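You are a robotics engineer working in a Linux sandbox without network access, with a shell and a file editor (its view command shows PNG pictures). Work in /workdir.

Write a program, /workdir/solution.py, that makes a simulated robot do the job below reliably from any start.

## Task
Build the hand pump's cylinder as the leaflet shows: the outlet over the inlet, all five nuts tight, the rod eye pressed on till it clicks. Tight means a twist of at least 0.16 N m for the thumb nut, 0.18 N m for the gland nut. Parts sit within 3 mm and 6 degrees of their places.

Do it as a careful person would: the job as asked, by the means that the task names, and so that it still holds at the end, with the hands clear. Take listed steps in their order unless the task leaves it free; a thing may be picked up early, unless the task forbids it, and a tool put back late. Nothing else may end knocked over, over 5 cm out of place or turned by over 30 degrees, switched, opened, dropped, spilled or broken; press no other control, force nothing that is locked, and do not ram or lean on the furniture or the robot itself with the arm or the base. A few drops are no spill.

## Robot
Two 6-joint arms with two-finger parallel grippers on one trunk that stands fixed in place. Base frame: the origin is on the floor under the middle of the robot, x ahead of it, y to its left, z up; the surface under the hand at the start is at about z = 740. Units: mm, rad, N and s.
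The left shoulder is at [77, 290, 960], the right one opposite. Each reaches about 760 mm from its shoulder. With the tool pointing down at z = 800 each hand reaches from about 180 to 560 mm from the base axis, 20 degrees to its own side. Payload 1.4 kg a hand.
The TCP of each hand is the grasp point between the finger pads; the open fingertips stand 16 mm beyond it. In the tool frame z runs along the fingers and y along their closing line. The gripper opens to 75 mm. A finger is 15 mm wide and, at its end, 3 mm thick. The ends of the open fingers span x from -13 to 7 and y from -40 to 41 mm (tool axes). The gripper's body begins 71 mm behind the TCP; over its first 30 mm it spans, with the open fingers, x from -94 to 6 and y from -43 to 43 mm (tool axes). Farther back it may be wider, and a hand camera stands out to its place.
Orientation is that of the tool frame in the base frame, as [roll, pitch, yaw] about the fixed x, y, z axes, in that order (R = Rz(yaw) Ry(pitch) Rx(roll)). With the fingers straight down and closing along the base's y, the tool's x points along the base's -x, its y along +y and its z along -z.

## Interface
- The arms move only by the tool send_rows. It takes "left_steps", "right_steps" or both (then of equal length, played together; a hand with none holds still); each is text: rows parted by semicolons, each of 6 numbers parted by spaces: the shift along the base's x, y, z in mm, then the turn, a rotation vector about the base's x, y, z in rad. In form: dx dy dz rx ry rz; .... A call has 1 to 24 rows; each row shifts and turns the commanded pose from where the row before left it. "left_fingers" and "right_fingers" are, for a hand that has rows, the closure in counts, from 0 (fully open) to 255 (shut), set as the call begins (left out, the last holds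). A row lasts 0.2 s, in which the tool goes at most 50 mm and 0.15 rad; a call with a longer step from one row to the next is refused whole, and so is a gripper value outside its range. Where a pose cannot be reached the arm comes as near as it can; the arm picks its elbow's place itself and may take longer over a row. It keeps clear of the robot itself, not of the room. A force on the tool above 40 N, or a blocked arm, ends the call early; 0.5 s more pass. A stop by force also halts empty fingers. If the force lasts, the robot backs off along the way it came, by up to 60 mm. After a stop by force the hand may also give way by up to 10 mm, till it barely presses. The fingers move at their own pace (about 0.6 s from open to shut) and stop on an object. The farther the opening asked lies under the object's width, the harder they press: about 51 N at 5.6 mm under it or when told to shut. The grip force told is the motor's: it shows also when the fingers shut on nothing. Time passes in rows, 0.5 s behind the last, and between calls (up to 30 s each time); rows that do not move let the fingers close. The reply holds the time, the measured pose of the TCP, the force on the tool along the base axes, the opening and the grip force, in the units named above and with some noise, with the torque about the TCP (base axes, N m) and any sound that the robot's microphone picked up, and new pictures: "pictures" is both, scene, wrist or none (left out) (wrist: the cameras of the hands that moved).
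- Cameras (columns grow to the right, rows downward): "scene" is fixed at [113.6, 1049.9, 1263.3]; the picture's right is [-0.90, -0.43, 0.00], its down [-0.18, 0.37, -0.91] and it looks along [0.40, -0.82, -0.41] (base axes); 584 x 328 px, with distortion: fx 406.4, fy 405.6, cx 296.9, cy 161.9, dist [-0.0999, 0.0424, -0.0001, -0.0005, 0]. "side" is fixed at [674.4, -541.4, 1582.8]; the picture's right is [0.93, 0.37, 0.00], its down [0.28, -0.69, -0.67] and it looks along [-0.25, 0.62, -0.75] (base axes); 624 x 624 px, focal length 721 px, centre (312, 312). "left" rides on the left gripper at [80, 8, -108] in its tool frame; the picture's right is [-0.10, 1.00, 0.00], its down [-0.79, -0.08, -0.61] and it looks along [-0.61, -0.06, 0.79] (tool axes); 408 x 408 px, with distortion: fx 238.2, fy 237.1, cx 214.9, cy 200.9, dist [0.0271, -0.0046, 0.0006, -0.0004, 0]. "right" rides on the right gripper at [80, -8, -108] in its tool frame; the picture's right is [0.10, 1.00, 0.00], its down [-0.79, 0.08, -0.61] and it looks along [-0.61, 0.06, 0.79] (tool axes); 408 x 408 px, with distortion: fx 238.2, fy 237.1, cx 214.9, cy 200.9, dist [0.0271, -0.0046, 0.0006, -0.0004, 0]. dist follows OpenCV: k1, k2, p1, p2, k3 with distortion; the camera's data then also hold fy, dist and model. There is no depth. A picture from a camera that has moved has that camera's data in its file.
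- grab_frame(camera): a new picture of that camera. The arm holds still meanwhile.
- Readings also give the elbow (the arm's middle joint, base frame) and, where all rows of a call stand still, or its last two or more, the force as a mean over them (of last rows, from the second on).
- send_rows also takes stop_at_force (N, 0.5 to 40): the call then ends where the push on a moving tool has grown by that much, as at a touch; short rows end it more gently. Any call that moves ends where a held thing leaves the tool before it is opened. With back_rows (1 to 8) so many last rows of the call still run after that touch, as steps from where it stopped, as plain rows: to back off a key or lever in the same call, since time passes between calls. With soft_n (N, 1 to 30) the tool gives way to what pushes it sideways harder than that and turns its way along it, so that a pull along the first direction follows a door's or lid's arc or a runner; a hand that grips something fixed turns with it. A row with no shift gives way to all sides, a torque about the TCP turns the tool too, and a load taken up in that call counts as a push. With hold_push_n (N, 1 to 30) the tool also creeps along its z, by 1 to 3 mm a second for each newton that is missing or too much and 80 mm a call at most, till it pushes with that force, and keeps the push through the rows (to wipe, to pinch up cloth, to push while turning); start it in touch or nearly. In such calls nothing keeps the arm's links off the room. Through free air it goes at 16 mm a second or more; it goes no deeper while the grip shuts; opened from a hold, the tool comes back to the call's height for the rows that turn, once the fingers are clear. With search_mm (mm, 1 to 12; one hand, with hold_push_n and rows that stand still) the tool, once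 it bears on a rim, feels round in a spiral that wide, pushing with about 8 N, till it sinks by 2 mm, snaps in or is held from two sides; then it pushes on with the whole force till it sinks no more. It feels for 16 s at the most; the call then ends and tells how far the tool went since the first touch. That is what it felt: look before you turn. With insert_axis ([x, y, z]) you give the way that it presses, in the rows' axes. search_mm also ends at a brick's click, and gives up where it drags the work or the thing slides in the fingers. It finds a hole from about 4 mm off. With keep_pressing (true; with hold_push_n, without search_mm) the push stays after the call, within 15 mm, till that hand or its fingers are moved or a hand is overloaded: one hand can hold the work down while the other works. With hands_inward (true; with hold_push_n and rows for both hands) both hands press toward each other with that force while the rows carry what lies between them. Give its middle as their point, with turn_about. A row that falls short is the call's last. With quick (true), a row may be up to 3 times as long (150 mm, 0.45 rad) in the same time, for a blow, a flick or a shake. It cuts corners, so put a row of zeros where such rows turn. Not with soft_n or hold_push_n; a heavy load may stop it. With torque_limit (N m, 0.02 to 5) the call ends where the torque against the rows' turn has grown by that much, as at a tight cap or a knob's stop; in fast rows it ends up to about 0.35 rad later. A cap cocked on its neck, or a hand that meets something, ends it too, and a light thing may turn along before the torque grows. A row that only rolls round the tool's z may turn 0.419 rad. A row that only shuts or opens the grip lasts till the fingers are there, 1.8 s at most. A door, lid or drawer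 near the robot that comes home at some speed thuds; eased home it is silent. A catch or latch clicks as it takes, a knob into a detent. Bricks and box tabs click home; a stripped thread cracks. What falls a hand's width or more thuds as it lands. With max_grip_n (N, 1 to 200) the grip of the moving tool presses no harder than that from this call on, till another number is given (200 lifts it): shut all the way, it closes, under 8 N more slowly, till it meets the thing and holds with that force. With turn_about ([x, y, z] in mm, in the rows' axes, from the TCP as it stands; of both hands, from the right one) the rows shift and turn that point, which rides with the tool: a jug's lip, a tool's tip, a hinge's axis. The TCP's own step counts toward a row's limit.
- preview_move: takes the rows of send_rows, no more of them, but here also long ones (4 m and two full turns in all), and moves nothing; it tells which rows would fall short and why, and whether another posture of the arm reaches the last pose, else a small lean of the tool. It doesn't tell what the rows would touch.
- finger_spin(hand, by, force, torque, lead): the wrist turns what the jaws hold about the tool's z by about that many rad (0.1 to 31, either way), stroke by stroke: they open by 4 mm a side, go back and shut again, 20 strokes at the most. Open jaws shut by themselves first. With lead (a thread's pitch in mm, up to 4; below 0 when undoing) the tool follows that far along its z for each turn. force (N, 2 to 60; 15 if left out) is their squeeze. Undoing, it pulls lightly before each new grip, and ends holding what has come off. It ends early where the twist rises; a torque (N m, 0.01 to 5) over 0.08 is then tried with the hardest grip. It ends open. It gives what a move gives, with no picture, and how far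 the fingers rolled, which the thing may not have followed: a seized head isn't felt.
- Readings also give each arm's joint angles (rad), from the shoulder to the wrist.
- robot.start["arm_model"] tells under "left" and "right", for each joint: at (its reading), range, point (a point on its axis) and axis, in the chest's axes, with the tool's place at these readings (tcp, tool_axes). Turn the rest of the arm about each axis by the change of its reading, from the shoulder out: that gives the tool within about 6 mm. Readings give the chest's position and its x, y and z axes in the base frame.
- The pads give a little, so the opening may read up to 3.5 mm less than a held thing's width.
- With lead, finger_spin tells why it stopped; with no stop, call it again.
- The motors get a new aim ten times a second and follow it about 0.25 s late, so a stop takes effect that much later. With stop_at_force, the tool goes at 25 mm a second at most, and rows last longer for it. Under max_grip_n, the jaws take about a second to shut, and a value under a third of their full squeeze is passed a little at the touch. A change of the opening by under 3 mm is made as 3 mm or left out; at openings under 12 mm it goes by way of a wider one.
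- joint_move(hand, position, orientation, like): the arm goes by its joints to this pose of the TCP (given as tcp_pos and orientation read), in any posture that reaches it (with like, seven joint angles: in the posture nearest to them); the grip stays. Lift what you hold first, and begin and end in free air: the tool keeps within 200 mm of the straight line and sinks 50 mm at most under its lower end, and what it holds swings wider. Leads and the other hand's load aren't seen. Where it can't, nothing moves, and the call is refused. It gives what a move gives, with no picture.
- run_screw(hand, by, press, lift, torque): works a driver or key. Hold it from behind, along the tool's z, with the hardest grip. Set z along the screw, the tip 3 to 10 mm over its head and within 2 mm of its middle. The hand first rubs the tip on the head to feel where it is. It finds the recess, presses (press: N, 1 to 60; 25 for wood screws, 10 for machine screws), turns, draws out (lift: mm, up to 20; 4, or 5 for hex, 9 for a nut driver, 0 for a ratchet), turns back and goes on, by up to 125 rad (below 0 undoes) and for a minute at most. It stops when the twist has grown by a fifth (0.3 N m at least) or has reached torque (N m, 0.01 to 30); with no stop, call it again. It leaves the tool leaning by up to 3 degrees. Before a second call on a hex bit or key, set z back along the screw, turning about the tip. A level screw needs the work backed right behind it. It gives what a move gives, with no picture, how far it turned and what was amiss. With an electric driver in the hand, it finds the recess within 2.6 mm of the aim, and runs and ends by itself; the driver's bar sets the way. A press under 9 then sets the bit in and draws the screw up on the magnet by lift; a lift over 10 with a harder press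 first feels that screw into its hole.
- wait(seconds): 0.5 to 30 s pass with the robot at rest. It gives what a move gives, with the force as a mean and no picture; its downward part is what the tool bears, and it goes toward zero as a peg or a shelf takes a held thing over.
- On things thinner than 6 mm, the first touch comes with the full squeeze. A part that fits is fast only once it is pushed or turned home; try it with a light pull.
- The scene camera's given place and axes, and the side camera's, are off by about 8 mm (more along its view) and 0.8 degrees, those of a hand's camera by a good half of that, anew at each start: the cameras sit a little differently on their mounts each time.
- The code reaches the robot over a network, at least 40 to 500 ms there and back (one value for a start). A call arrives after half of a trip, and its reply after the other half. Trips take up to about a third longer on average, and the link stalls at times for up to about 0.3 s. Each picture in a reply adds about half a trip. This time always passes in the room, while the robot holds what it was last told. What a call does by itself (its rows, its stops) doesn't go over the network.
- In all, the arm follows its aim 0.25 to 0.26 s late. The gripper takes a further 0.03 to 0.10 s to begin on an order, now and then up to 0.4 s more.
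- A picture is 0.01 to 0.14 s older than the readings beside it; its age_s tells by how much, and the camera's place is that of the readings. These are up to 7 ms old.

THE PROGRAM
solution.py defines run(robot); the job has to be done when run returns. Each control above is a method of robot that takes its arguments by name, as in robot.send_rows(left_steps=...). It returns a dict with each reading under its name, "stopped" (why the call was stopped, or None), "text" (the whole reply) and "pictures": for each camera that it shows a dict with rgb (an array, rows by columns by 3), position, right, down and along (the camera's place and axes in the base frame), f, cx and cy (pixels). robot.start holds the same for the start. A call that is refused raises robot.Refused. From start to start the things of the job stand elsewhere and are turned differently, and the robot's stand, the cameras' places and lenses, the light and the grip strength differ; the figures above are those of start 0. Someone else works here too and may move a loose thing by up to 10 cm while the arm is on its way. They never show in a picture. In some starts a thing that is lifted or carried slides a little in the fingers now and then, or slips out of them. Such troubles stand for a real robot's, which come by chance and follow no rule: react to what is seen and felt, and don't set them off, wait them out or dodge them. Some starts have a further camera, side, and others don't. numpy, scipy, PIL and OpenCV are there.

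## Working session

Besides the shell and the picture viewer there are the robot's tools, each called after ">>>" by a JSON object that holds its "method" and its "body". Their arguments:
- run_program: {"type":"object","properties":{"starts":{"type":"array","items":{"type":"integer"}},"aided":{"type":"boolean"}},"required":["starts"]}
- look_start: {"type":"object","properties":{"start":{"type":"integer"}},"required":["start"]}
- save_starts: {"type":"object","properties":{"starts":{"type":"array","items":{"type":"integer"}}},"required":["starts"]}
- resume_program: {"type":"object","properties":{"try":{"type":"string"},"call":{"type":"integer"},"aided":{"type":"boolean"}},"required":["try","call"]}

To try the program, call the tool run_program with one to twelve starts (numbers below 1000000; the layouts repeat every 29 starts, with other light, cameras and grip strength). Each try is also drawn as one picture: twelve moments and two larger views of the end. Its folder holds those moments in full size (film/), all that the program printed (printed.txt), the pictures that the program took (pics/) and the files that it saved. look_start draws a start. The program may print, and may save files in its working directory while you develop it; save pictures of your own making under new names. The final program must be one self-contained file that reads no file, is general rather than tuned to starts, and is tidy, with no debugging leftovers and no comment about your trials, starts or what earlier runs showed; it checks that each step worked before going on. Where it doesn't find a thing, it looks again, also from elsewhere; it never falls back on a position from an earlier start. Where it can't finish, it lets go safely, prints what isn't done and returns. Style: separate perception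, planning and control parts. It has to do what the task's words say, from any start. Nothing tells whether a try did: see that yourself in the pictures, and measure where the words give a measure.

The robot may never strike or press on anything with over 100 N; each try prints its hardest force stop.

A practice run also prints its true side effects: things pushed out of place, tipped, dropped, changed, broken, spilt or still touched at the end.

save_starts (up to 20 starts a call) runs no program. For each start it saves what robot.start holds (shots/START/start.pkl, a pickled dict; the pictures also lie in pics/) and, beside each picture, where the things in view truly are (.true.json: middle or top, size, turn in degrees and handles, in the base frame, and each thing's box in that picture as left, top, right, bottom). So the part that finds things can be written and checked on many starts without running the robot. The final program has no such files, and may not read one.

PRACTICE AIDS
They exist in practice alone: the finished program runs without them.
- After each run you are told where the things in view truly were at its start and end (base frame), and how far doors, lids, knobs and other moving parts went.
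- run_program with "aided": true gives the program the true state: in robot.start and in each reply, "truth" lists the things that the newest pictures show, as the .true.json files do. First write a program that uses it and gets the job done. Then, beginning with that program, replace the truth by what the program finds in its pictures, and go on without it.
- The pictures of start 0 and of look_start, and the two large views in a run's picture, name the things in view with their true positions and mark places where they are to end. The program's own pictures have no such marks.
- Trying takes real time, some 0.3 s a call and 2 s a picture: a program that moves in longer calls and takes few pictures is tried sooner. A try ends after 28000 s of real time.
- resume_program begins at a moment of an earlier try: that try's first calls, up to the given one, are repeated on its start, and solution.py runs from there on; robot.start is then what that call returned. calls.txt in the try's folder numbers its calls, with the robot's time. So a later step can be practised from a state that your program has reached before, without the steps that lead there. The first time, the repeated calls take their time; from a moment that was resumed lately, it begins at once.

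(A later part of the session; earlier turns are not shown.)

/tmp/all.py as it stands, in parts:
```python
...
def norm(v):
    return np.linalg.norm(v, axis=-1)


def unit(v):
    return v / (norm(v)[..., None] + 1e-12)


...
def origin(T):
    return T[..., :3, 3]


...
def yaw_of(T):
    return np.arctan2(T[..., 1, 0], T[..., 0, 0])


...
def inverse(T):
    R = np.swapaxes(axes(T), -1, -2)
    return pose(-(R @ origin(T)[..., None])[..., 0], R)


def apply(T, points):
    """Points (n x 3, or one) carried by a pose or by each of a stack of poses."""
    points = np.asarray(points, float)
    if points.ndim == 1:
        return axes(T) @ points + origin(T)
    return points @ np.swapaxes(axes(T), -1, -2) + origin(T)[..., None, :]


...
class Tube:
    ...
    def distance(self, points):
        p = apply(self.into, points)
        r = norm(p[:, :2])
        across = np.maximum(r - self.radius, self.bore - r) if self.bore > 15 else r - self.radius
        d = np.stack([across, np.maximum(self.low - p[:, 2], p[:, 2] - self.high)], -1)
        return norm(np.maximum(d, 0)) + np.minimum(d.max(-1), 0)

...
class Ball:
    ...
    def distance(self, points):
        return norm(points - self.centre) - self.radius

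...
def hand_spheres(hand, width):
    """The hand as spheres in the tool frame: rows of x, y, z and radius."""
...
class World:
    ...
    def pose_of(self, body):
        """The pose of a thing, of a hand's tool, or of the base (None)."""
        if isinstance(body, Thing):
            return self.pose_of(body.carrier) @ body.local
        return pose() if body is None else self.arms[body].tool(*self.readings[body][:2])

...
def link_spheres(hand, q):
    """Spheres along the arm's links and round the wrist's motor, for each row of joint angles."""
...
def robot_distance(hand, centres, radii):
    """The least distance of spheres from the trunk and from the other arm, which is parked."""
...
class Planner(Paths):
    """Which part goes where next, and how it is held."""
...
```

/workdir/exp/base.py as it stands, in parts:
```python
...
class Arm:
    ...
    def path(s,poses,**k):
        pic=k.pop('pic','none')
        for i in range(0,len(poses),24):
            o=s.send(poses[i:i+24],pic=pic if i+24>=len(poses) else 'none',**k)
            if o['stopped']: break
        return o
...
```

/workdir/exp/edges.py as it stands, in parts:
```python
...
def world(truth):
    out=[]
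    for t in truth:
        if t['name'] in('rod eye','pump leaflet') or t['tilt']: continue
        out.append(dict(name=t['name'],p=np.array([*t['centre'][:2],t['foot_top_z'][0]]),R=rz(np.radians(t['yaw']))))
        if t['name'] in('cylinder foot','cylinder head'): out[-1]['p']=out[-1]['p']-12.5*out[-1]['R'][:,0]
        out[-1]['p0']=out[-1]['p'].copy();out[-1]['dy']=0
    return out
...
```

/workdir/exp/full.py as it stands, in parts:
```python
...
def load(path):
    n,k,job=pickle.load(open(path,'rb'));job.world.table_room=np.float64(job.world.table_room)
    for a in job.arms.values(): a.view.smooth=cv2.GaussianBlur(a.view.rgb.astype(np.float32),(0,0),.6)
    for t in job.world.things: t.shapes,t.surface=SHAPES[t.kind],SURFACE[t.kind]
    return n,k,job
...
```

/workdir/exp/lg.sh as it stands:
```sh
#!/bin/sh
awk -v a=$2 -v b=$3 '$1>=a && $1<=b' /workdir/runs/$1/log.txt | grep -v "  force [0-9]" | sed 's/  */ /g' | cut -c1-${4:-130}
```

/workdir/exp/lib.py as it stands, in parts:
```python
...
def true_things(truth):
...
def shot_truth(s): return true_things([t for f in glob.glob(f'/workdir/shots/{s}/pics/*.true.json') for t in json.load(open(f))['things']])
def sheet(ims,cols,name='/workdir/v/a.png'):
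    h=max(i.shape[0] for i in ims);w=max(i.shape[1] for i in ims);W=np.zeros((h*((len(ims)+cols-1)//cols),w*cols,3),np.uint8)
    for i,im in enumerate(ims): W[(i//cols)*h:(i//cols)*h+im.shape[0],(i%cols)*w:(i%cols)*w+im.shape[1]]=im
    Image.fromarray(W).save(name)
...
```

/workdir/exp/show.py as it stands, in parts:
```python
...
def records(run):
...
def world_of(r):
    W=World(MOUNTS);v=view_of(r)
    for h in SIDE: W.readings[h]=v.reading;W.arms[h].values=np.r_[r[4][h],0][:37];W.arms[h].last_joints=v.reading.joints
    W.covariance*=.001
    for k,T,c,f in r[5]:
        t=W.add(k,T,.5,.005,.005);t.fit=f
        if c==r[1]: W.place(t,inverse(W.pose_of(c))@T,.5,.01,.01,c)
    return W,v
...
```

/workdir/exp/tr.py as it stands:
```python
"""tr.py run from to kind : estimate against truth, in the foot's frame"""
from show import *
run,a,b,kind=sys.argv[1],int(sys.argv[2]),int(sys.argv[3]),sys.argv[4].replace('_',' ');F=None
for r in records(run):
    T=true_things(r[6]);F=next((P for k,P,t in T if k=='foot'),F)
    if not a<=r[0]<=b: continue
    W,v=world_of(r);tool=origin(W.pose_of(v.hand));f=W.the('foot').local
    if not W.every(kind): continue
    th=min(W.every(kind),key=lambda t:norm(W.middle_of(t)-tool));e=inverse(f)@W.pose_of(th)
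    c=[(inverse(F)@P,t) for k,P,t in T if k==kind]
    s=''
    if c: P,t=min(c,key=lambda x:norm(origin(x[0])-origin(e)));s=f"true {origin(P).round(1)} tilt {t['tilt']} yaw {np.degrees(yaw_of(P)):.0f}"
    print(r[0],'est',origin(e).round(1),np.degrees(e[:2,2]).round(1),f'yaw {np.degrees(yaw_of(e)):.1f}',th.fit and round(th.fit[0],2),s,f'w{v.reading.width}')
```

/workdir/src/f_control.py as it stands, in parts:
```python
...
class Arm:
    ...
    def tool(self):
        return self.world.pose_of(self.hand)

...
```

```bash
cd /workdir/runs && for s in 0 1 2 3 4 5 6 7 8 9; do echo "== $s"; tail -1 035_start$s/printed.txt | cut -c1-700; done
```

```text
== 0
survey@63 missing [], ball@113 z17, seal@167 z22 tilt32 t=1427.3 pics=308 real=2084 cpu=186 mem=369
== 1
survey@53 missing [], ball@91 z16, seal@127 z33, barrel@169 z27, piston@206 z44 t=578.1 pics=122 real=1070 cpu=104 mem=369
== 2
survey@78 missing ['ball'], ball@232 z-744, seal@272 z31, barrel@297 z27, piston@331 z44, disc@364 z60, head@415 z137, nut@434 z162, r@493 z157, nut@512 z162, r@559 z157, nut@585 z162, r@630 z157, nut@677 z162, r@718 z157, t@879 z137, gseal@931 z177 tilt2, gnut@959 z169 tilt2, r@986 z165, t@1044 z164, buffer@1066 z181 t=2937.4 pics=513 real=5140 cpu=317 mem=369
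== 3
survey@65 missing [], ball@128 z21, seal@152 z19 tilt31, barrel@232 z27, piston@257 z44 t=789.6 pics=155 real=1068 cpu=130 mem=370
== 4
survey@60 missing [], ball@85 z18, seal@123 z20 tilt33, barrel@217 z23, piston@246 z44, disc@270 z60, head@303 z133, nut@325 z162 t=1663.5 pics=313 real=3298 cpu=180 mem=377
== 5
survey@53 missing [], ball@95 z19, seal@131 z32, barrel@175 z27, piston@200 z44, disc@239 z60, head@383 z137, nut@408 z162, r@460 z158, nut@482 z162, r@526 z157, nut@772 z154 tilt90 t=2158.4 pics=420 real=3746 cpu=219 mem=374
== 6
survey@65 missing [], ball@138 z22, seal@168 z32, barrel@195 z27, piston@218 z44, disc@239 z60, head@273 z137, nut@301 z162, r@343 z158, nut@359 z162, r@399 z158, nut@419 z162, r@463 z157, nut@484 z162, r@524 z158, t@911 z137, gseal@948 z177 tilt2, gnut@984 z169, r@1007 z166, t@1090 z164, buffer@1109 z181, eye@1182 z197, END t=2943.6 pics=438 real=5551 cpu=259 mem=369
== 7
survey@53 missing [], ball@95 z19, seal@125 z18 tilt30, barrel@198 z27, piston@221 z44 t=734.3 pics=141 real=1037 cpu=119 mem=370
== 8
survey@62 missing [], ball@97 z22, seal@124 z21 tilt27, barrel@255 z27, piston@358 z44 t=1049.0 pics=242 real=1868 cpu=159 mem=369
== 9
survey@57 missing [], ball@116 z-744, seal@160 z30 tilt6, barrel@189 z28, piston@239 z44 t=802.0 pics=177 real=1422 cpu=142 mem=369
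```

```bash
cd /workdir/exp && export OMP_NUM_THREADS=1 && ./lg.sh 035_start9 57 116 170 | grep -v have; python tr.py 035_start9 85 116 ball | cut -c1-130
```

```text
 57 spot [660. 0. 752.] [('thumb nut', (0.73), 0), ('thumb nut', (0.55), 178), ('thumb nut', (0.37), 84)]
 57 ===== 0 fit ('ball',) 228.5
 57 site [388. 270. 740.] ['gland nut']
 57 move gland nut left [ 2.96 38. 0.87] from [387.26 329.42 739.97] 0 to [394. 24. 752.]
 58 [58] stopped in row 22 (left hand): the force on the tool passed its limit at 42 N (the readings are from after the stop); the commanded pose is now the measured one
 59 !! the left arm was stopped on its way: stopped in row 22 (left hand): the force on the tool passed its limit at 42 N (the readings are from after the stop); the comm
 59 site [388. 270. 740.] ['gland nut']
 59 move gland nut left [ 2.96 38. 0.87] from [387.28 329.44 739.98] 0 to [394. 24. 752.]
 60 hover gland nut ((0.85), (1.7), 85)
 62 miss [-9.01 5.31 -3.5 ]
 65 [65] stopped in row 3 (left hand): the force on the tool passed its limit at 40 N (the readings are from after the stop); the commanded pose is now the measured one
 65 !! the left arm was stopped on its way down: stopped in row 3 (left hand): the force on the tool passed its limit at 40 N (the readings are from after the stop); the 
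 65 site [388. 270. 740.] ['gland nut']
 65 move gland nut left [ 2.87 38. 0.78] from [386.1 331.08 739.91] 0 to [394. 24. 752.]
 66 hover gland nut ((0.83), (0.8), 85)
 68 miss [ 0.02 0.19 -0.36]
 69 width 28.6
 70 held ((0.74), (0.4), 79) [ 0.32 -0.09 0.15 0. 0. -0. ] 28.6
 73 put [ 0.57 1.48 -0.14 0. 0. 0.01]
 75 site [388. 270. 740.] []
 76 hover foot ((0.76), (1.1), 444)
 78 miss [ 0.57 -0.07 -0.1 ]
 79 width 5.7
 81 tow [27.07 -2.26 1.63 -0. -0.1 -0.02] [7.6, -2.1, -6.6] 5.7
 82 tow [-2.83 1.52 1.56 -0. -0.08 -0. ] [7.4, -1.9, -6.2] 5.7
 87 foot 0.47 [-1.19 1.3 0.48 0. 0. 0.01]
 87 move ball left [ 4.9 30. 0.3] from [610.26 102.87 740.06] 0 to None
 88 hover ball ((0.7), (0.4), 24)
 90 miss [-5.91 2.44 -3.37]
 93 miss [-1.82 0.14 -3.36]
 96 miss [ 5.3 -2.01 3.94]
 99 miss [ 2.45 -1.82 3.16]
 102 miss [ 0.83 -0.81 0.33]
 103 width 17.6
 104 held ((0.84), (0.1), 21) [-0.19 -0. -0.1 -0. 0. 0. ] 17.6
 108 miss [ 1.62 -0.8 2.65]
 111 miss [-0.13 0.08 -1.41]
 112 [112] heard: thud
 113 [113] heard: thud
 113 released None [ 0. 0. 23.]
 114 [114] heard: thud, thud, thud
 114 sits None [ 0. 0. 23.]
 115 sits None [ 0. 0. 23.]
 116 sits None [ 0. 0. 23.]
 116 !! The ball could not be seen in its place.
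 116 ===== 1 fit ('barrel seal',) 394.1
 116 move barrel seal left [ 3.47 10. 0.09] from [497.11 72.9 760.46] 0 to None
86 est [221.3 164.4  -0.4] [0.2 0.2] yaw 74.6 None true [223.1 164.1   0. ] tilt 0 yaw 74 w75.1
87 est [221.2 164.5  -0.4] [0.2 0.2] yaw 74.6 None true [223.1 164.1   0. ] tilt 0 yaw 74 w75.1
88 est [221.6 164.6   0.3] [0.1 0.1] yaw 74.7 0.7 true [223.1 164.1   0. ] tilt 0 yaw 74 w33.5
90 est [221.6 164.5   0.3] [0.1 0.1] yaw 74.7 0.84 true [223.1 164.1   0. ] tilt 0 yaw 74 w33.2
93 est [221.6 164.3   0.4] [0.1 0.1] yaw 74.7 0.8 true [223.1 164.1   0. ] tilt 0 yaw 74 w33.5
96 est [221.6 164.3   0.4] [0.1 0.1] yaw 74.7 0.72 true [223.1 164.1   0. ] tilt 0 yaw 74 w33.5
99 est [221.6 164.2   0.4] [0.1 0.1] yaw 74.7 0.73 true [223.1 164.1   0. ] tilt 0 yaw 74 w33.5
102 est [221.6 164.1   0.4] [0.1 0.1] yaw 74.7 0.79 true [223.1 164.1   0. ] tilt 0 yaw 74 w33.5
104 est [221.3 163.5  30.7] [0.4 0.2] yaw 75.1 0.84 true [223.1 164.1  30. ] tilt 0 yaw 74 w17.6
105 est [ -1.1  -2.6 186.3] [-0.2  0.2] yaw 49.7 0.82 true [ -0.4  -1.7 181. ] tilt 25 yaw 70 w17.6
106 est [  1.1   1.4 138.7] [ 0.2 -0.1] yaw 50.1 0.73 true [  1.9   2.8 133. ] tilt 25 yaw 71 w17.6
108 est [  1.3   1.4 124.7] [-0.2 -0.3] yaw 50.1 0.78 true [  2.8   2.6 119. ] tilt 24 yaw 71 w17.6
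111 est [ -0.1  -0.  120.6] [ 0.1 -0.3] yaw 50.1 0.76 true [  1.4   0.9 115. ] tilt 24 yaw 71 w17.6
113 est [-0.  0. 23.] [ 0.1 -0. ] yaw 50.0 None true [-721.3  139.7 -448. ] tilt 96 yaw 81 w25.7
114 est [-0.  0. 23.] [ 0.1 -0. ] yaw 50.0 None true [-797.7  160.1 -744. ] tilt 26 yaw 61 w75.1
115 est [ 0.  0. 23.] [ 0.1 -0. ] yaw 50.0 None true [-797.7  160.1 -744. ] tilt 26 yaw 61 w75.1
116 est [-0.  0. 23.] [ 0.1 -0. ] yaw 50.0 None true [-797.7  160.1 -744. ] tilt 26 yaw 61 w75.1
```

```bash
cd /workdir/exp && export OMP_NUM_THREADS=1 && cat > q2.py <<'E'
from show import *
for run in sorted(os.path.basename(d) for d in glob.glob('../runs/03[345]_*')):
    R=records(run);F=None;last={}
    for i,r in enumerate(R):
        T=true_things(r[6]);F=next((P for k,P,t in T if k=='foot'),F)
        for kind in('ball','barrel seal'):
            h=[t for t in r[5] if t[0]==kind]
            if h and h[0][2]=='left' and i+1<len(R):
                n=[t for t in R[i+1][5] if t[0]==kind]
                f=[t for t in r[5] if t[0]=='foot'][0][1]
                if n and n[0][2] is None and norm(origin(n[0][1])[:2]-origin(f)[:2])<10:
                    W,v=world_of(r);e=apply(inverse(f)@h[0][1],MIDDLE[kind]);tool=inverse(f)@W.pose_of('left')
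                    c=[(inverse(F)@P,t) for k,P,t in T if k==kind]
                    after=[t for r2 in R[i+1:i+4] for k,P,t in true_things(r2[6]) if k==kind]
                    ax=np.array([unit(tool[:3,0]*[1,1,0]),tool[:3,1]])
                    print(run,r[0],kind[:6],'est',(ax@e*0+ax@(e*[1,1,0])).round(1),e[2].round(),'true',c and (ax@(origin(c[0][0])*[1,1,0])).round(1),c and c[0][1]['centre'][2]-740,c and c[0][1]['tilt'],'slant',np.degrees(-tool[2,0]).round(),'yaw',(np.degrees(yaw_of(tool))%90).round(),'->',after and (after[-1]['centre'][2]-740,after[-1]['tilt']))
E
python q2.py
```

```text
033_start0 95 ball est [-0.5  0.1] 131.0 true [-2.7  0. ] 129.0 25 slant 6.0 yaw 50.0 -> (32.0, 29)
033_start0 191 barrel est [ 0.3 -0.3] 132.0 true [-0.3 -0.4] 130.0 1 slant 10.0 yaw 10.0 -> (37.0, 12)
033_start1 89 ball est [0.6 0.1] 129.0 true [0.4 0.6] 128.0 45 slant 5.0 yaw 40.0 -> (32.0, 45)
033_start1 134 barrel est [-1.  -0.9] 133.0 true [-1.4 -0.6] 133.0 0 slant 10.0 yaw 10.0 -> (40.0, 13)
033_start2 143 ball est [-0.6  0.4] 131.0 true [ 0.1 -0.5] 131.0 14 slant 6.0 yaw 40.0 -> (32.0, 14)
033_start2 180 barrel est [-0.3 -1.2] 138.0 true [ 1.1 -0.8] 137.0 0 slant -9.0 yaw 29.0 -> (40.0, 32)
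033_start4 83 ball est [-0.2 -0.6] 131.0 true [ 3.  -0.9] 133.0 15 slant 5.0 yaw 40.0 -> (32.0, 24)
033_start4 95 barrel est [0.  0.2] 130.0 true [0.2 0.3] 129.0 0 slant 10.0 yaw 10.0 -> (36.0, 9)
033_start6 149 ball est [ 0.3 -0.5] 131.0 true [-0.3 -0.2] 129.0 6 slant 6.0 yaw 50.0 -> (32.0, 6)
033_start6 180 barrel est [-0.2  0.4] 132.0 true [-0.4  0.6] 131.0 1 slant 10.0 yaw 10.0 -> (35.0, 1)
033_start7 86 ball est [-0.   0.5] 129.0 true [-0.3  0.9] 129.0 35 slant 6.0 yaw 50.0 -> (32.0, 35)
033_start7 126 barrel est [-0.2 -0.4] 131.0 true [-0.7 -0.6] 131.0 0 slant 9.0 yaw 10.0 -> (39.0, 13)Traceback (most recent call last):
  File "/workdir/exp/q2.py", line 3, in <module>
    R=records(run);F=None;last={}
  File "/workdir/exp/show.py", line 6, in records
    d=glob.glob(f'/workdir/runs/{run}*')[0] if not os.path.isdir(f'/workdir/runs/{run}') else f'/workdir/runs/{run}';R=[];f=open(d+'/views.pkl','rb')
                                                                                                                            ~~~~^^^^^^^^^^^^^^^^^^^^^
FileNotFoundError: [Errno 2] No such file or directory: '/workdir/runs/034_start0/views.pkl'
```

```bash
cd /workdir/exp && export OMP_NUM_THREADS=1 && sed -i 's/03\[345\]_/035_/' q2.py && python q2.py
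```

```text
035_start0 110 ball est [0.4 0.1] 131.0 true [-1.   0.1] 129.0 33 slant 6.0 yaw 50.0 -> (32.0, 33)
035_start0 165 barrel est [ 2.2 -1.7] 133.0 true [ 1.7 -2.1] 132.0 1 slant 10.0 yaw 10.0 -> (40.0, 32)
035_start1 89 ball est [-0.5 -0.1] 130.0 true [-0.3  0. ] 130.0 44 slant 6.0 yaw 40.0 -> (32.0, 44)
035_start1 125 barrel est [ 0.3 -0. ] 132.0 true [-0.3  0.2] 132.0 0 slant 10.0 yaw 10.0 -> (36.0, 0)
035_start2 227 ball est [-0.6  0.2] 130.0 true [ 4.7 -0.5] 135.0 3 slant 7.0 yaw 50.0 -> (-731.0, 123)
035_start2 270 barrel est [-0.3  0.1] 131.0 true [-0.5 -0.4] 130.0 0 slant 10.0 yaw 10.0 -> (34.0, 0)
035_start3 125 ball est [ 0.2 -0.5] 131.0 true [ 0.2 -0.8] 131.0 11 slant 6.0 yaw 50.0 -> (32.0, 11)
035_start3 150 barrel est [ 0.3 -3.1] 132.0 true [ 0.1 -3.5] 131.0 1 slant 10.0 yaw 10.0 -> (40.0, 31)
035_start4 82 ball est [-0.5 -0.3] 132.0 true [ 0.2 -1.1] 133.0 14 slant 6.0 yaw 40.0 -> (32.0, 143)
035_start4 121 barrel est [1.1 3.3] 137.0 true [0.3 3.4] 136.0 0 slant 1.0 yaw 20.0 -> (40.0, 33)
035_start5 92 ball est [-0.6 -0.3] 132.0 true [ 0.9 -1. ] 133.0 23 slant 6.0 yaw 40.0 -> (32.0, 23)
035_start5 129 barrel est [0.2 0.3] 132.0 true [-0.4 -0. ] 130.0 0 slant 10.0 yaw 10.0 -> (34.0, 0)
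035_start6 135 ball est [-0.5 -0.4] 131.0 true [-1.2 -0.9] 130.0 6 slant 6.0 yaw 50.0 -> (32.0, 6)
035_start6 166 barrel est [0.  0.3] 132.0 true [-0.4 -0.5] 131.0 1 slant 10.0 yaw 10.0 -> (35.0, 1)
035_start7 92 ball est [0.4 0.2] 131.0 true [1.6 0.7] 131.0 32 slant 6.0 yaw 50.0 -> (32.0, 155)
035_start7 123 barrel est [-0.6  3.1] 132.0 true [-1.7  2.2] 132.0 1 slant 10.0 yaw 10.0 -> (39.0, 30)
035_start8 94 ball est [ 0.2 -0.6] 131.0 true [ 1.3 -0.5] 131.0 5 slant 6.0 yaw 50.0 -> (32.0, 4)
035_start8 122 barrel est [ 0.3 -0. ] 132.0 true [ 0.7 -0.7] 131.0 1 slant 10.0 yaw 10.0 -> (40.0, 27)
035_start9 111 ball est [0.1 0. ] 130.0 true [-1.6 -0.5] 129.0 24 slant 6.0 yaw 50.0 -> (-731.0, 26)
035_start9 158 barrel est [ 0.1 -0.4] 131.0 true [ 0.2 -1.1] 131.0 1 slant 10.0 yaw 10.0 -> (36.0, 6)
```

```bash
cd /workdir/exp && export OMP_NUM_THREADS=1 && cat > q3.py <<'E'
from show import *
run,a,b=sys.argv[1],int(sys.argv[2]),int(sys.argv[3]);F=None
L={}
for l in open(f'../runs/{run}/log.txt'):
    w=l.split()
    if w and w[0].isdigit() and w[1] in('chose','line','press','drive'): L[int(w[0])]=w[1]+' '+(w[2] if w[1]=='chose' else l[l.rindex('['):l.rindex(']')+1])
for r in records(run):
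    T=true_things(r[6]);F=next((P for k,P,t in T if k=='foot'),F)
    if not a<=r[0]<=b: continue
    E={t[0]:t[1] for t in r[5]};f=inverse(E['foot']);s=''
    for kind in('barrel','barrel seal'):
        e=f@E[kind];c=[(inverse(F)@P,t) for k,P,t in T if k==kind]
        s+=f" | {origin(e).round(1)} {np.degrees(e[:2,2]).round()}"
        if c and kind!='barrel': s+=f" true {origin(c[0][0])[:2].round(1)} {c[0][1]['centre'][2]-740} t{c[0][1]['tilt']}"
    print(r[0],s,L.get(r[0],''))
E
python q3.py 035_start4 135 200 | sed 's/  */ /g'; python q3.py 035_start0 175 260 | sed 's/  */ /g'
```

```text
135 | [-2. 3.2 59.8] [ 0. -0.] | [-3.2 4. 40.2] [-19. 25.] true [-2.5 5. ] 40.0 t33 
136 | [-0.8 -0.7 50.2] [-0. 0.] | [-3.2 3.9 40.2] [-19. 25.] true [-3.3 5.6] 46.0 t0 line [-2.3, -0.7, 5.7]
137 | [-0.9 -0.5 50.4] [ 1. -1.] | [-3.2 4. 40.2] [-19. 25.] true [-3.3 5.6] 46.0 t0 line [2.4, 0.6, 3.6]
139 | [-2.8 -0. 71.4] [ 0. -0.] | [-3.1 3.8 40.1] [-19. 25.] true [-2.5 5. ] 40.0 t32 chose 0.59
141 | [-2.7 3.8 59.4] [ 0. -0.] | [-3.2 3.5 41.7] [-18. 27.] true [-2.5 5. ] 40.0 t32 
142 | [-1. 0.3 50.1] [0. 0.] | [-3.2 3.5 41.7] [-18. 27.] true [-3.9 4.8] 46.0 t0 line [-0.4, 1.0, 5.4]
143 | [-1.1 0.3 50.5] [ 1. -1.] | [-3.2 3.5 41.8] [-18. 27.] true [-3.9 4.8] 47.0 t1 line [1.5, 1.1, 3.7]
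145 | [-1.1 -0.2 72.3] [ 0. -0.] | [-3.6 3.6 41.7] [-19. 26.] true [-3.1 4.2] 40.0 t32 chose 0.72
148 | [ 0.8 -1.9 50.1] [-0. -0.] | [ 9.6 7.5 22.9] [-9. 0.] true [-3.9 4.8] 46.0 t0 
151 | [ 0.6 -1.3 50.1] [0. 0.] | [ 8.2 7.6 23.7] [-11. -2.] true [-4.7 5.4] 46.0 t0 
154 | [-0.5 -0.6 51.1] [-0. 0.] | [ 8.2 7.6 23.7] [-11. -2.] true [-5.5 6. ] 43.0 t17 
155 | [ 1.3 -1.1 49.8] [-0. 0.] | [ 7.7 8. 24.1] [-11. -1.] true [-5.5 6. ] 46.0 t0 line [-0.5, 0.8, 12.2]
156 | [ 1.5 -1.3 49.8] [-0. 0.] | [ 7.3 8.2 24.5] [-11. -1.] true [-5.5 6. ] 46.0 t0 press [0.5, 0.9, 9.0]
157 | [ 0.9 0.7 49.8] [-0. -0.] | [ 6.3 8.1 25.7] [-12. -2.] true [-5.5 6. ] 46.0 t0 drive [0.6, -1.8, 4.3]
158 | [ 0.3 1.2 50. ] [-0. -0.] | [ 5.8 8.2 26.4] [-12. -2.] true [-4.9 6.8] 46.0 t0 drive [-1.6, -1.3, 0.8]
161 | [-0.9 0.3 51.3] [ 0. -0.] | [ 5.7 8.2 26.4] [-12. -2.] true [-5.5 6. ] 41.0 t23 
162 | [ 1.1 -0.8 49.6] [-0. 0.] | [ 5.1 8.2 27.1] [-12. -3.] true [-6.3 6.6] 46.0 t1 line [-0.2, -0.4, 10.7]
163 | [ 2. -0.7 49.5] [-1. 0.] | [ 4.7 8.3 27.5] [-13. -3.] true [-5.7 7.4] 46.0 t1 press [-0.6, -0.3, 9.2]
164 | [ 0.1 1.4 49.3] [-0. -0.] | [ 4.5 8.3 27.7] [-13. -3.] true [-5.7 7.4] 46.0 t0 drive [2.8, -1.0, 2.2]
165 | [-1.6 2.3 49.6] [ 0. -0.] | [ 4.2 8.3 28.1] [-13. -3.] true [-5.7 7.4] 46.0 t0 drive [1.4, 0.4, 2.6]
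168 | [-0.3 0.4 51.2] [-0. 0.] | [ 4.2 8.3 28.1] [-13. -3.] true [-4.9 6.8] 41.0 t23 
169 | [ 1.4 -0.5 49.4] [-0. 0.] | [ 4. 8.3 28.4] [-13. -3.] true [-4.9 6.8] 46.0 t0 line [-2.0, 1.8, 11.9]
170 | [ 2.9 -0.5 49.3] [-1. -0.] | [ 3.9 8.3 28.6] [-13. -3.] true [-4.9 6.8] 46.0 t0 press [-1.0, 0.9, 14.3]
171 | [ 1.8 2.1 49.4] [-0. -1.] | [ 3.7 8.3 28.8] [-13. -3.] true [-4.9 6.8] 46.0 t0 drive [2.3, 1.7, 2.1]
172 | [ 0.4 1.9 49.1] [ 0. -0.] | [ 3.6 8.3 29. ] [-13. -3.] true [-4.9 6.8] 46.0 t0 drive [3.9, -0.6, 1.6]
175 | [ 0.7 0.7 49.2] [-0. -0.] | [ 3.6 8.3 29. ] [-13. -3.] true [-7.9 7.8] 46.0 t0 
176 | [ 0.5 0.9 49.1] [-0. 0.] | [ 3.6 8.3 29. ] [-13. -3.] true [-7.9 7.8] 46.0 t0 line [-1.6, -0.4, 10.8]
177 | [-2. 1. 53.2] [ 2. -1.] | [ 3.3 8.4 29.4] [-13. -4.] true [-7.9 7.8] 46.0 t0 press [-0.5, 1.0, 17.0]
178 | [-0.3 1.2 52.1] [-4. 1.] | [ 3.1 8.4 29.5] [-13. -4.] true [-7.9 7.8] 46.0 t0 drive [-2.0, 1.8, 2.5]
179 | [ 1.2 1.1 52.7] [-1. -0.] | [ 2.7 8.4 30.2] [-13. -3.] true [-6.5 8. ] 47.0 t1 drive [1.2, 1.3, 3.6]
180 | [-2.8 -0.7 71.1] [0. 0.] | [ 2.7 8.4 30.2] [-13. -3.] true [-7.1 7.2] 40.0 t33 chose 0.67
182 | [-2.5 2.6 58.2] [ 0. -0.] | [-6.7 8. 40. ] [-22. 22.] true [-7.3 8.6] 40.0 t32 
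183 | [-1.1 2.6 54. ] [-0. -0.] | [-7. 8.4 40.4] [-21. 21.] true [-8.1 9.2] 41.0 t25 line [-1.4, -0.6, 6.8]
184 | [ 3.3 3. 51.7] [ 1. -1.] | [-7. 8.5 40.4] [-21. 21.] true [-6.9 10.8] 45.0 t6 line [1.2, 0.9, 8.3]
186 | [-3.8 -0.3 70.3] [0. 0.] | [-6.5 8.8 39.9] [-21. 22.] true [-6.1 10.2] 40.0 t33 chose 0.58
188 | [-2.5 3.4 58.6] [ 1. -0.] | [-5.4 9.3 39.1] [-17. 25.] true [-6.1 10.2] 40.0 t33 
189 | [ 1. 3.7 53.7] [-0. -0.] | [-4. 9.1 37.7] [-16. 26.] true [-6.3 11.6] 42.0 t21 line [-0.4, -0.6, 7.0]
190 | [ 8. 5.2 52.8] [-1. -2.] | [-4. 9.1 37.6] [-16. 26.] true [-4.5 14. ] 44.0 t10 line [0.9, 2.4, 8.5]
192 | [-2.2 -0.7 71.4] [ 0. -0.] | [-4. 9.1 37.6] [-16. 26.] true [-4.3 12.6] 40.0 t32 chose 0.49
195 | [ 1.5 -1.6 54.8] [-0. 0.] | [ 1.5 -1.8 43.5] [12. -2.] true [-3.5 22. ] 50.0 t8 
198 | [-3.2 1.3 53.7] [ 6. -1.] | [ 1.5 -1.8 43.5] [12. -2.] true [-1.4 28. ] 48.0 t8 
178 | [-184.7 127.1 29.4] [0. 1.] | [ 1.4 -1.8 35.1] [-14. -10.] true [ 5.2 -3.5] 40.0 t32 
179 | [ -0.2 -4. 180.9] [1. 1.] | [ 2. -1.8 35. ] [-14. -9.] true [ 5.2 -3.5] 40.0 t32 
180 | [ 1. -1.3 68.9] [ 0. -0.] | [ 2.1 -1.9 35.1] [-13. -12.] true [ 5.2 -3.5] 40.0 t32 chose 0.67
182 | [ 2.5 -3.1 59.2] [0. 0.] | [ 4.1 -3.2 39.6] [ 24. -18.] true [ 5.2 -3.5] 40.0 t32 
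183 | [ 0.2 -0.7 49.5] [ 1. -0.] | [ 3.6 -3.2 39.3] [ 24. -18.] true [ 5.2 -3.5] 46.0 t1 line [-0.2, 0.8, 2.8]
184 | [-0.1 -0.4 49.7] [-1. 0.] | [ 3.5 -3.1 39.2] [ 23. -18.] true [ 5.2 -3.5] 47.0 t1 line [-1.9, -2.2, 9.7]
186 | [-0.5 -5.1 71. ] [0. 1.] | [ 3.6 -2.9 39.1] [ 23. -18.] true [ 4.3 -2.4] 40.0 t32 chose 0.66
188 | [ 2.1 -2.4 59.5] [ 1. -0.] | [ 3.7 -2.7 39.5] [ 24. -18.] true [ 4.3 -2.4] 40.0 t32 
189 | [-0. -0.2 49.4] [ 0. -0.] | [ 3.7 -2.7 39.5] [ 24. -18.] true [ 5.2 -3.5] 46.0 t1 line [-0.4, -1.4, 3.3]
190 | [-0. -0.1 49.3] [-1. 0.] | [ 3.4 -2.9 39.5] [ 23. -18.] true [ 5.2 -3.5] 46.0 t1 line [-2.6, -1.5, 9.7]
192 | [-0.5 -2.2 70. ] [1. 0.] | [ 3.4 -3.1 39.6] [ 23. -19.] true [ 4.2 -3.4] 40.0 t33 chose 0.69
194 | [ 3.3 -4.5 59.5] [ 0. -0.] | [ 3.7 -3.6 40.4] [ 22. -21.] true [ 4.2 -3.4] 40.0 t33 
197 | [ 3. -1.3 60.1] [ 0. -0.] | [ 3.6 -3.5 40.3] [ 22. -21.] true [ 4.2 -3.4] 40.0 t33 
198 | [ 0.8 -0.2 49.2] [ 1. -1.] | [ 3.6 -3.5 40.3] [ 22. -21.] true [ 5.2 -4.5] 46.0 t1 line [-0.9, -0.4, 3.0]
199 | [ 0.5 0.3 49.4] [-1. 0.] | [ 3.6 -3.6 40.3] [ 22. -21.] true [ 5.2 -4.5] 46.0 t0 line [-3.4, 0.3, 3.2]
201 | [-0.1 -3.2 70.2] [0. 1.] | [ 3.7 -3.7 40.4] [ 22. -21.] true [ 4.2 -3.4] 40.0 t33 chose 0.69
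203 | [ 1.8 -3.7 58.6] [1. 0.] | [ 3.7 -4. 40.7] [ 22. -21.] true [ 4.2 -3.4] 40.0 t33 
204 | [ 2.2 -1.6 49.4] [ 1. -0.] | [ 3.7 -2.8 39.6] [ 22. -21.] true [ 6. -6.6] 46.0 t1 line [0.5, -0.7, 5.2]
205 | [ 1.7 -1.1 49.5] [-1. 0.] | [ 3.7 -2.3 39. ] [ 22. -21.] true [ 6.1 -5.6] 47.0 t1 line [-2.7, -1.7, 9.2]
207 | [ 0.4 -2.4 69.4] [0. 0.] | [ 3.7 -2.3 39. ] [ 22. -21.] true [ 5.1 -5.5] 40.0 t33 chose 0.72
209 | [ 1.9 -2.5 60.9] [ 0. -0.] | [ 4.8 -5.1 39.8] [ 20. -22.] true [ 5.1 -5.5] 40.0 t33 
210 | [ 0.2 0.1 49.6] [ 1. -1.] | [ 4.7 -3.8 37.4] [ 20. -22.] true [ 6. -7.6] 46.0 t1 line [1.3, 0.5, 3.0]
211 | [ 0.1 0.6 49.3] [-1. 1.] | [ 4.8 -2.9 35.7] [ 19. -22.] true [ 6. -7.6] 46.0 t0 line [-3.0, -0.1, 3.3]
213 | [-0.3 -2.2 68.6] [0. 1.] | [ 4.8 -2.9 35.7] [ 19. -22.] true [ 6. -7.6] 40.0 t33 chose 0.72
215 | [ 1.4 -2.9 59.6] [0. 0.] | [ 5.3 -6.9 39.3] [ 18. -24.] true [ 6. -7.6] 40.0 t33 
216 | [ 1.4 -2.3 51.1] [ 0. -0.] | [ 5.6 -7.1 39.7] [ 17. -22.] true [ 6. -7.6] 41.0 t24 line [0.5, 0.8, 4.2]
217 | [ 1. -0.4 49.3] [-1. 1.] | [ 5.6 -6.9 39.1] [ 16. -22.] true [ 6.9 -8.6] 46.0 t0 line [-4.1, -0.5, 3.4]
219 | [-0.7 -1.3 69.4] [0. 1.] | [ 5.6 -7.2 39.5] [ 17. -22.] true [ 6.9 -8.6] 40.0 t32 chose 0.74
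222 | [-1. 1.6 49.4] [ 0. -1.] | [ 9.4 -2.2 29.3] [-1. -8.] true [ 6.7 -10.6] 46.0 t1 
225 | [-0.4 -0.3 50.6] [ 0. -0.] | [ 9.4 -2.2 29.3] [-1. -8.] true [ 7.7 -10.7] 42.0 t23 
226 | [-1.5 1.8 49.2] [ 1. -1.] | [ 9.3 -4.4 32.5] [-1. -5.] true [ 7.7 -10.7] 46.0 t1 line [-0.9, -0.9, 9.4]
227 | [-1.7 2. 49. ] [ 1. -1.] | [ 9.3 -5.2 33.9] [-1. -5.] true [ 7.7 -10.7] 46.0 t1 press [-1.2, 0.4, 9.2]
228 | [-1.2 1.8 49.3] [ 0. -1.] | [ 9. -6.5 36.1] [-1. -4.] true [ 7.7 -10.7] 46.0 t1 drive [-1.8, 1.7, 0.7]
229 | [-0.3 0.4 49.3] [ 0. -0.] | [ 8.8 -7.4 37.9] [-0. -3.] true [ 8.7 -11.8] 46.0 t1 drive [-3.3, 1.0, 1.3]
232 | [ 0.7 -1.5 49.9] [ 0. -0.] | [ 8.8 -7.2 37.6] [-0. -3.] true [ 11.7 -12. ] 43.0 t14 
235 | [ 0.3 -0.1 50.2] [ 0. -0.] | [ 8.8 -7.3 37.7] [-0. -3.] true [ 11.7 -12. ] 41.0 t24 
236 | [-0.7 1.1 49.6] [ 0. -0.] | [ 8.8 -7.3 37.7] [-0. -3.] true [ 11.7 -12. ] 43.0 t12 line [-0.9, 0.3, 11.4]
237 | [-1.5 2.8 49. ] [ 0. -1.] | [ 8.8 -7.3 37.7] [-0. -3.] true [ 11.7 -12. ] 46.0 t1 press [-0.8, 1.0, 12.1]
238 | [-1. 2.4 49.2] [ 0. -0.] | [ 8.8 -7.3 37.7] [-0. -3.] true [ 11.7 -12. ] 46.0 t0 drive [-2.8, -0.1, 2.3]
239 | [-1. 2.4 49.4] [ 0. -1.] | [ 8.8 -7.3 37.7] [-0. -3.] true [ 12.7 -11. ] 46.0 t1 drive [1.1, 0.6, 3.0]
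242 | [-2.1 2.2 49.7] [ 1. -0.] | [ 8.8 -7.2 37.7] [-0. -3.] true [ 12.7 -12. ] 43.0 t12 
245 | [ 2.1 -1.4 49.1] [ 0. -0.] | [ 8.8 -7.2 37.6] [-0. -3.] true [ 12.7 -11. ] 46.0 t0 
246 | [ 0.1 -3.4 70.5] [0. 0.] | [ 8.9 -7. 37.4] [-0. -3.] true [ 11.7 -11. ] 40.0 t31 chose 0.53
248 | [ 0.3 4.2 58.9] [ 0. -0.] | [ 1. 5.7 34.6] [-5. 24.] true [ 11.7 -11. ] 40.0 t31 
249 | [-1.1 1.9 50. ] [0. 0.] | [ 0.6 5.7 35.1] [-5. 24.] true [ 12.6 -13. ] 41.0 t23 line [-0.3, -1.0, 6.8]
250 | [-1.8 0.7 50.7] [ 1. -2.] | [ 0.5 5.7 35.1] [-5. 24.] true [ 12.6 -13. ] 41.0 t22 line [1.6, 0.1, 2.9]
253 | [-266.7 87.1 30.6] [0. 0.] | [ 0.5 5.7 35.1] [-5. 24.] true [ 11.6 -13. ] 40.0 t31 
257 | [-263.2 81.3 1.5] [0. 0.] | [ 0.5 5.7 35.1] [-5. 24.] true [ 11.6 -13. ] 40.0 t31 
258 | [-263.2 80.9 1.5] [0. 0.] | [ 0.5 5.7 35.1] [-5. 24.] true [ 11.6 -13. ] 40.0 t31 
```

```bash
cd /workdir/exp && export OMP_NUM_THREADS=1 && ls ../runs/035_start6 ../runs/035_start6/film | head -60; grep -l "slipped" ../runs/03*/log.txt; grep -h "moved" ../runs/035*/log.txt | awk '{print $3,$4}' | sed 's/\[.*//' | sort | uniq -c
```

```text
../runs/035_start6:
calls.txt
ck_1007.pkl
ck_1090.pkl
ck_1109.pkl
ck_1182.pkl
ck_138.pkl
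ck_168.pkl
ck_195.pkl
ck_218.pkl
ck_239.pkl
ck_273.pkl
ck_301.pkl
ck_343.pkl
ck_359.pkl
ck_399.pkl
ck_419.pkl
ck_463.pkl
ck_484.pkl
ck_524.pkl
ck_65.pkl
ck_911.pkl
ck_948.pkl
ck_984.pkl
film
film.png
log.txt
pics
printed.txt
solution.py
views.pkl

../runs/035_start6/film:
00_0s.png
01_49s.png
02_119s.png
03_271s.png
04_455s.png
05_695s.png
06_960s.png
07_1183s.png
08_1459s.png
09_1995s.png
10_2452s.png
11_2944s.png
../runs/033_start0/log.txt
../runs/033_start7/log.txt
      1 ball 
     19 barrel 
      3 barrel seal
     82 foot 
      2 piston 
```

```bash
cd /workdir/exp && export OMP_NUM_THREADS=1 && python - <<'E'
from lib import *
ims=[np.array(Image.open(f).convert('RGB')) for f in sorted(glob.glob('../runs/035_start6/film/*'))]
print(ims[0].shape)
sheet([ims[i] for i in (4,5,6,8)],2)
E
grep -B6 -h "slipped" ../runs/033_start[07]/log.txt | cut -c1-150
```

```text
(400, 640, 3)
 437        force 3.0
 438      press [-33.54 -33.72 165.67] [ 0.2 -0.2] [-0.8, -0.7, 3.6] 
 438        force 3.0
 439 !! the thumb nut does not go down.
 440 [440] stopped in row 12 (left hand): the held thing left the tool; the commanded pose is now the measured one
 441 !! the left arm was stopped on its way: stopped in row 12 (left hand): the held thing left the tool; the commanded pose is now the measured one.
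 441 !! the thumb nut slipped out of the fingers.
--
 247        force 20.0
 248      press [ -0.41   0.04 148.74] [-0.1  0.1] [0.0, 0.7, 19.6] 
 248        force 20.0
 249 !! the head does not go down.
 250 [250] stopped in row 11 (left hand): the held thing left the tool; the commanded pose is now the measured one
 251 !! the left arm was stopped on its way: stopped in row 11 (left hand): the held thing left the tool; the commanded pose is now the measured one.
 251 !! the head slipped out of the fingers.
--
 573      press [-33.41 -33.35 165.5 ] [ 1.  -0.2] [0.4, -1.0, 4.9] 
 573        force 3.0
 574 !! the thumb nut does not go down.
 575 [575] stopped in row 12 (left hand): the held thing left the tool; the commanded pose is now the measured one
 576 !! the left arm was stopped on its way: stopped in row 12 (left hand): the held thing left the tool; the commanded pose is now the measured one.
 576 !! Stopped a step failed too often
 576 !! the thumb nut slipped out of the fingers.
```

View /workdir/v/a.png

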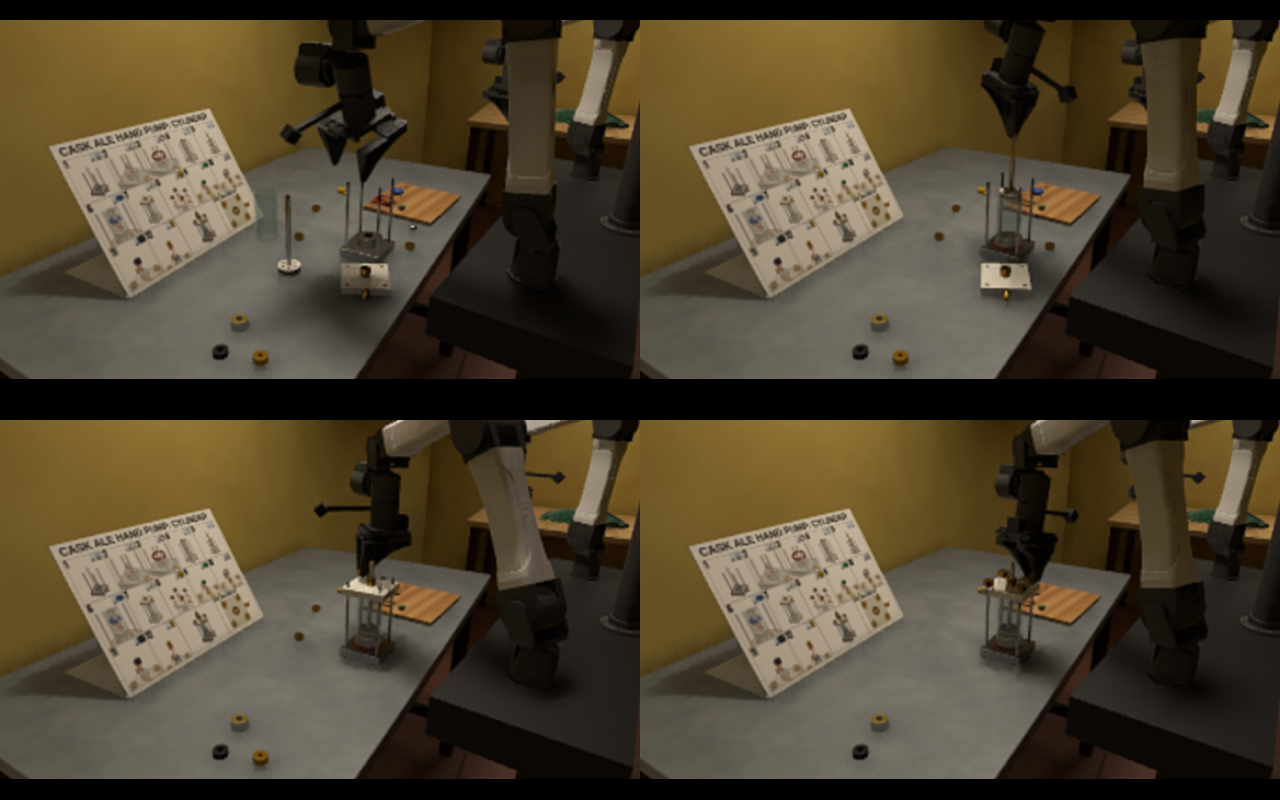

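```bash
cd /workdir/exp && export OMP_NUM_THREADS=1 && sed -n 58,60p ../runs/035_start9/calls.txt | cut -c1-300; cat > q4.py <<'E'
from show import *
import full
run=sys.argv[1];n,k,job=full.load(sorted(glob.glob(f'../runs/{run}/ck_*'),key=os.path.getmtime)[0])
for r in records(run):
    if int(sys.argv[2])<=r[0]<=int(sys.argv[3]):
        W,v=world_of(r);W.fixtures=job.world.fixtures;P=Planner(W);q=v.reading.joints;T=W.pose_of(v.hand)
        c,rad=link_spheres(v.hand,q);sp=hand_spheres(v.hand,round(v.reading.width));C=np.vstack([apply(T,sp[:,:3]),c]);Rr=np.r_[sp[:,3],rad]
        d={t.kind:min((s.distance(apply(inverse(W.pose_of(t)),C))-Rr).min() for s in t.shapes) for t in W.things};d['fix']=min((s.distance(C)-Rr).min() for s in W.fixtures);d['robot']=robot_distance(v.hand,C,Rr)
        print(r[0],v.hand,q,origin(T).round(),T[:3,2],T[:3,0],[(k,round(x)) for k,x in sorted(d.items(),key=lambda a:a[1])[:3]])
E
python q4.py 035_start9 58 68; python show.py 035_start9 59 60 62 66
```

```text
58 248.1 s send_rows
59 248.8 s send_rows
60 255.7 s send_rows
59 left [-0.2  -0.02  2.5  -0.38  0.82 -0.82] [450. 291. 913.] [ 0.73 -0.53 -0.42] [-0.13  0.5  -0.86] [('foot', 2), ('barrel', 31), ('robot', 95)]
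60 left [-0.26  0.28  2.48 -0.12  1.09 -0.8 ] [375. 337. 775.] [ 0.47 -0.34 -0.81] [-0.68  0.44 -0.58] [('gland nut', 7), ('barrel', 13), ('foot', 17)]
66 left [-0.23  0.21  2.54 -0.22  1.16 -0.62] [383. 335. 789.] [ 0.55 -0.26 -0.79] [-0.71  0.35 -0.61] [('foot', 10), ('barrel', 15), ('gland nut', 17)]
```

View /workdir/v/a.png

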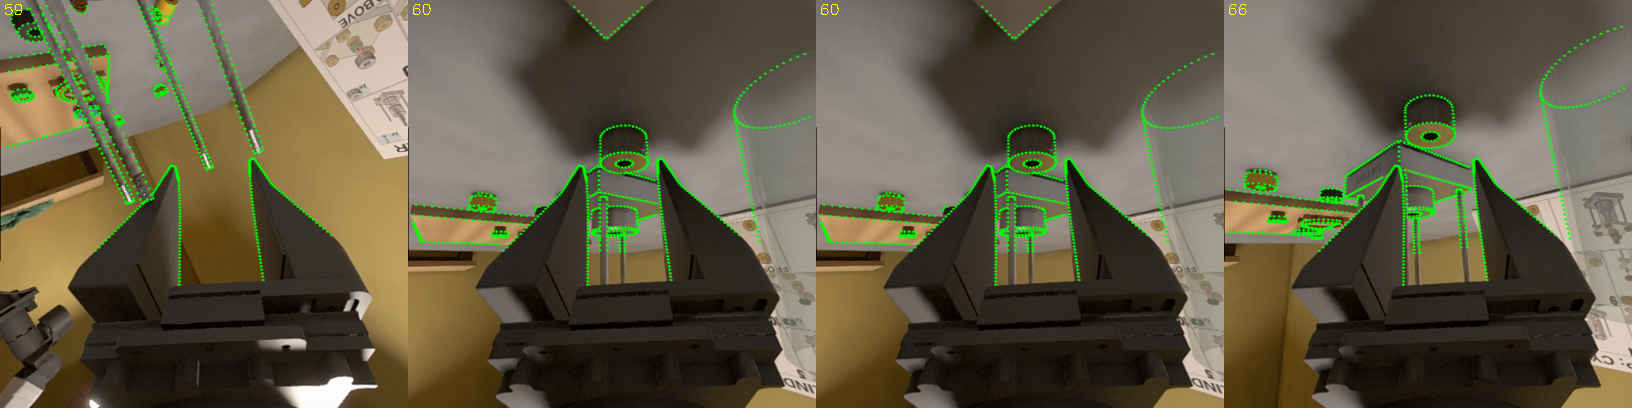

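```bash
cd /workdir/exp && export OMP_NUM_THREADS=1 && grep -E "have|large|fits" ../runs/035_start9/log.txt | sed 's/  */ /g' | head -22; python - <<'E'
from lib import *
for k,T,t in shot_truth(9):
    if k in LARGE: print(k,t['centre'],t['tilt'])
ims=[np.array(Image.open(f).convert('RGB')) for f in sorted(glob.glob('../runs/035_start9/film/*'))]
print(sorted(os.listdir('../runs/035_start9/film')))
sheet([ims[i] for i in (0,5)],2)
E
```

```text
 24 large foot 0 0.49 [458. 260. 739.5]
 27 fits [(0.78), (0.79)]
 27 large head 0 0.46 [274. 422. 735.]
 30 fits [(0.89), (0.81)]
 30 large piston 0 0.47 [518. 468. 740.]
 32 fits [(0.83), (0.77)]
 32 large barrel 0 0.23 [412. 418. 740.]
 34 fits [(0.51), (0.27)]
 57 have board [460.31 -10.43 745.75] 0 1.0
 57 have foot [457.32 261.61 822.92] 0 0.49
 57 have head [274.11 420.43 754.57] 0 0.46
 57 have piston [516.88 467.21 821.12] 0 0.47
 57 have barrel [412.56 417.46 797.01] 0 0.23
 57 have thumb nut [376.14 158.98 746.99] 0 0.73
 57 have thumb nut [272.16 302.82 746.68] 0 0.73
 57 have buffer [448.53 155.9 744.98] 0 0.75
 57 have gland seal [435.37 71.36 762.5 ] 0 0.73
 57 have eye [556.27 198.04 748.42] 89 0.55
 57 have barrel seal [497.09 72.86 762.6 ] 0 0.85
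 57 have gland nut [387.26 329.42 748.47] 0 0.58
 57 have disc [522.01 -8.4 762.58] 0 0.79
 57 have thumb nut [ 617.5 -126.77 746.99] 0 0.75
barrel [422.0, 414.0, 797.0] 0
piston [527.0, 463.0, 821.0] 0
head [284.0, 406.0, 757.0] 0
foot [469.0, 246.0, 824.0] 0
['00_0s.png', '01_24s.png', '02_52s.png', '03_103s.png', '04_146s.png', '05_187s.png', '06_248s.png', '07_314s.png', '08_394s.png', '09_546s.png', '10_674s.png', '11_802s.png']
```

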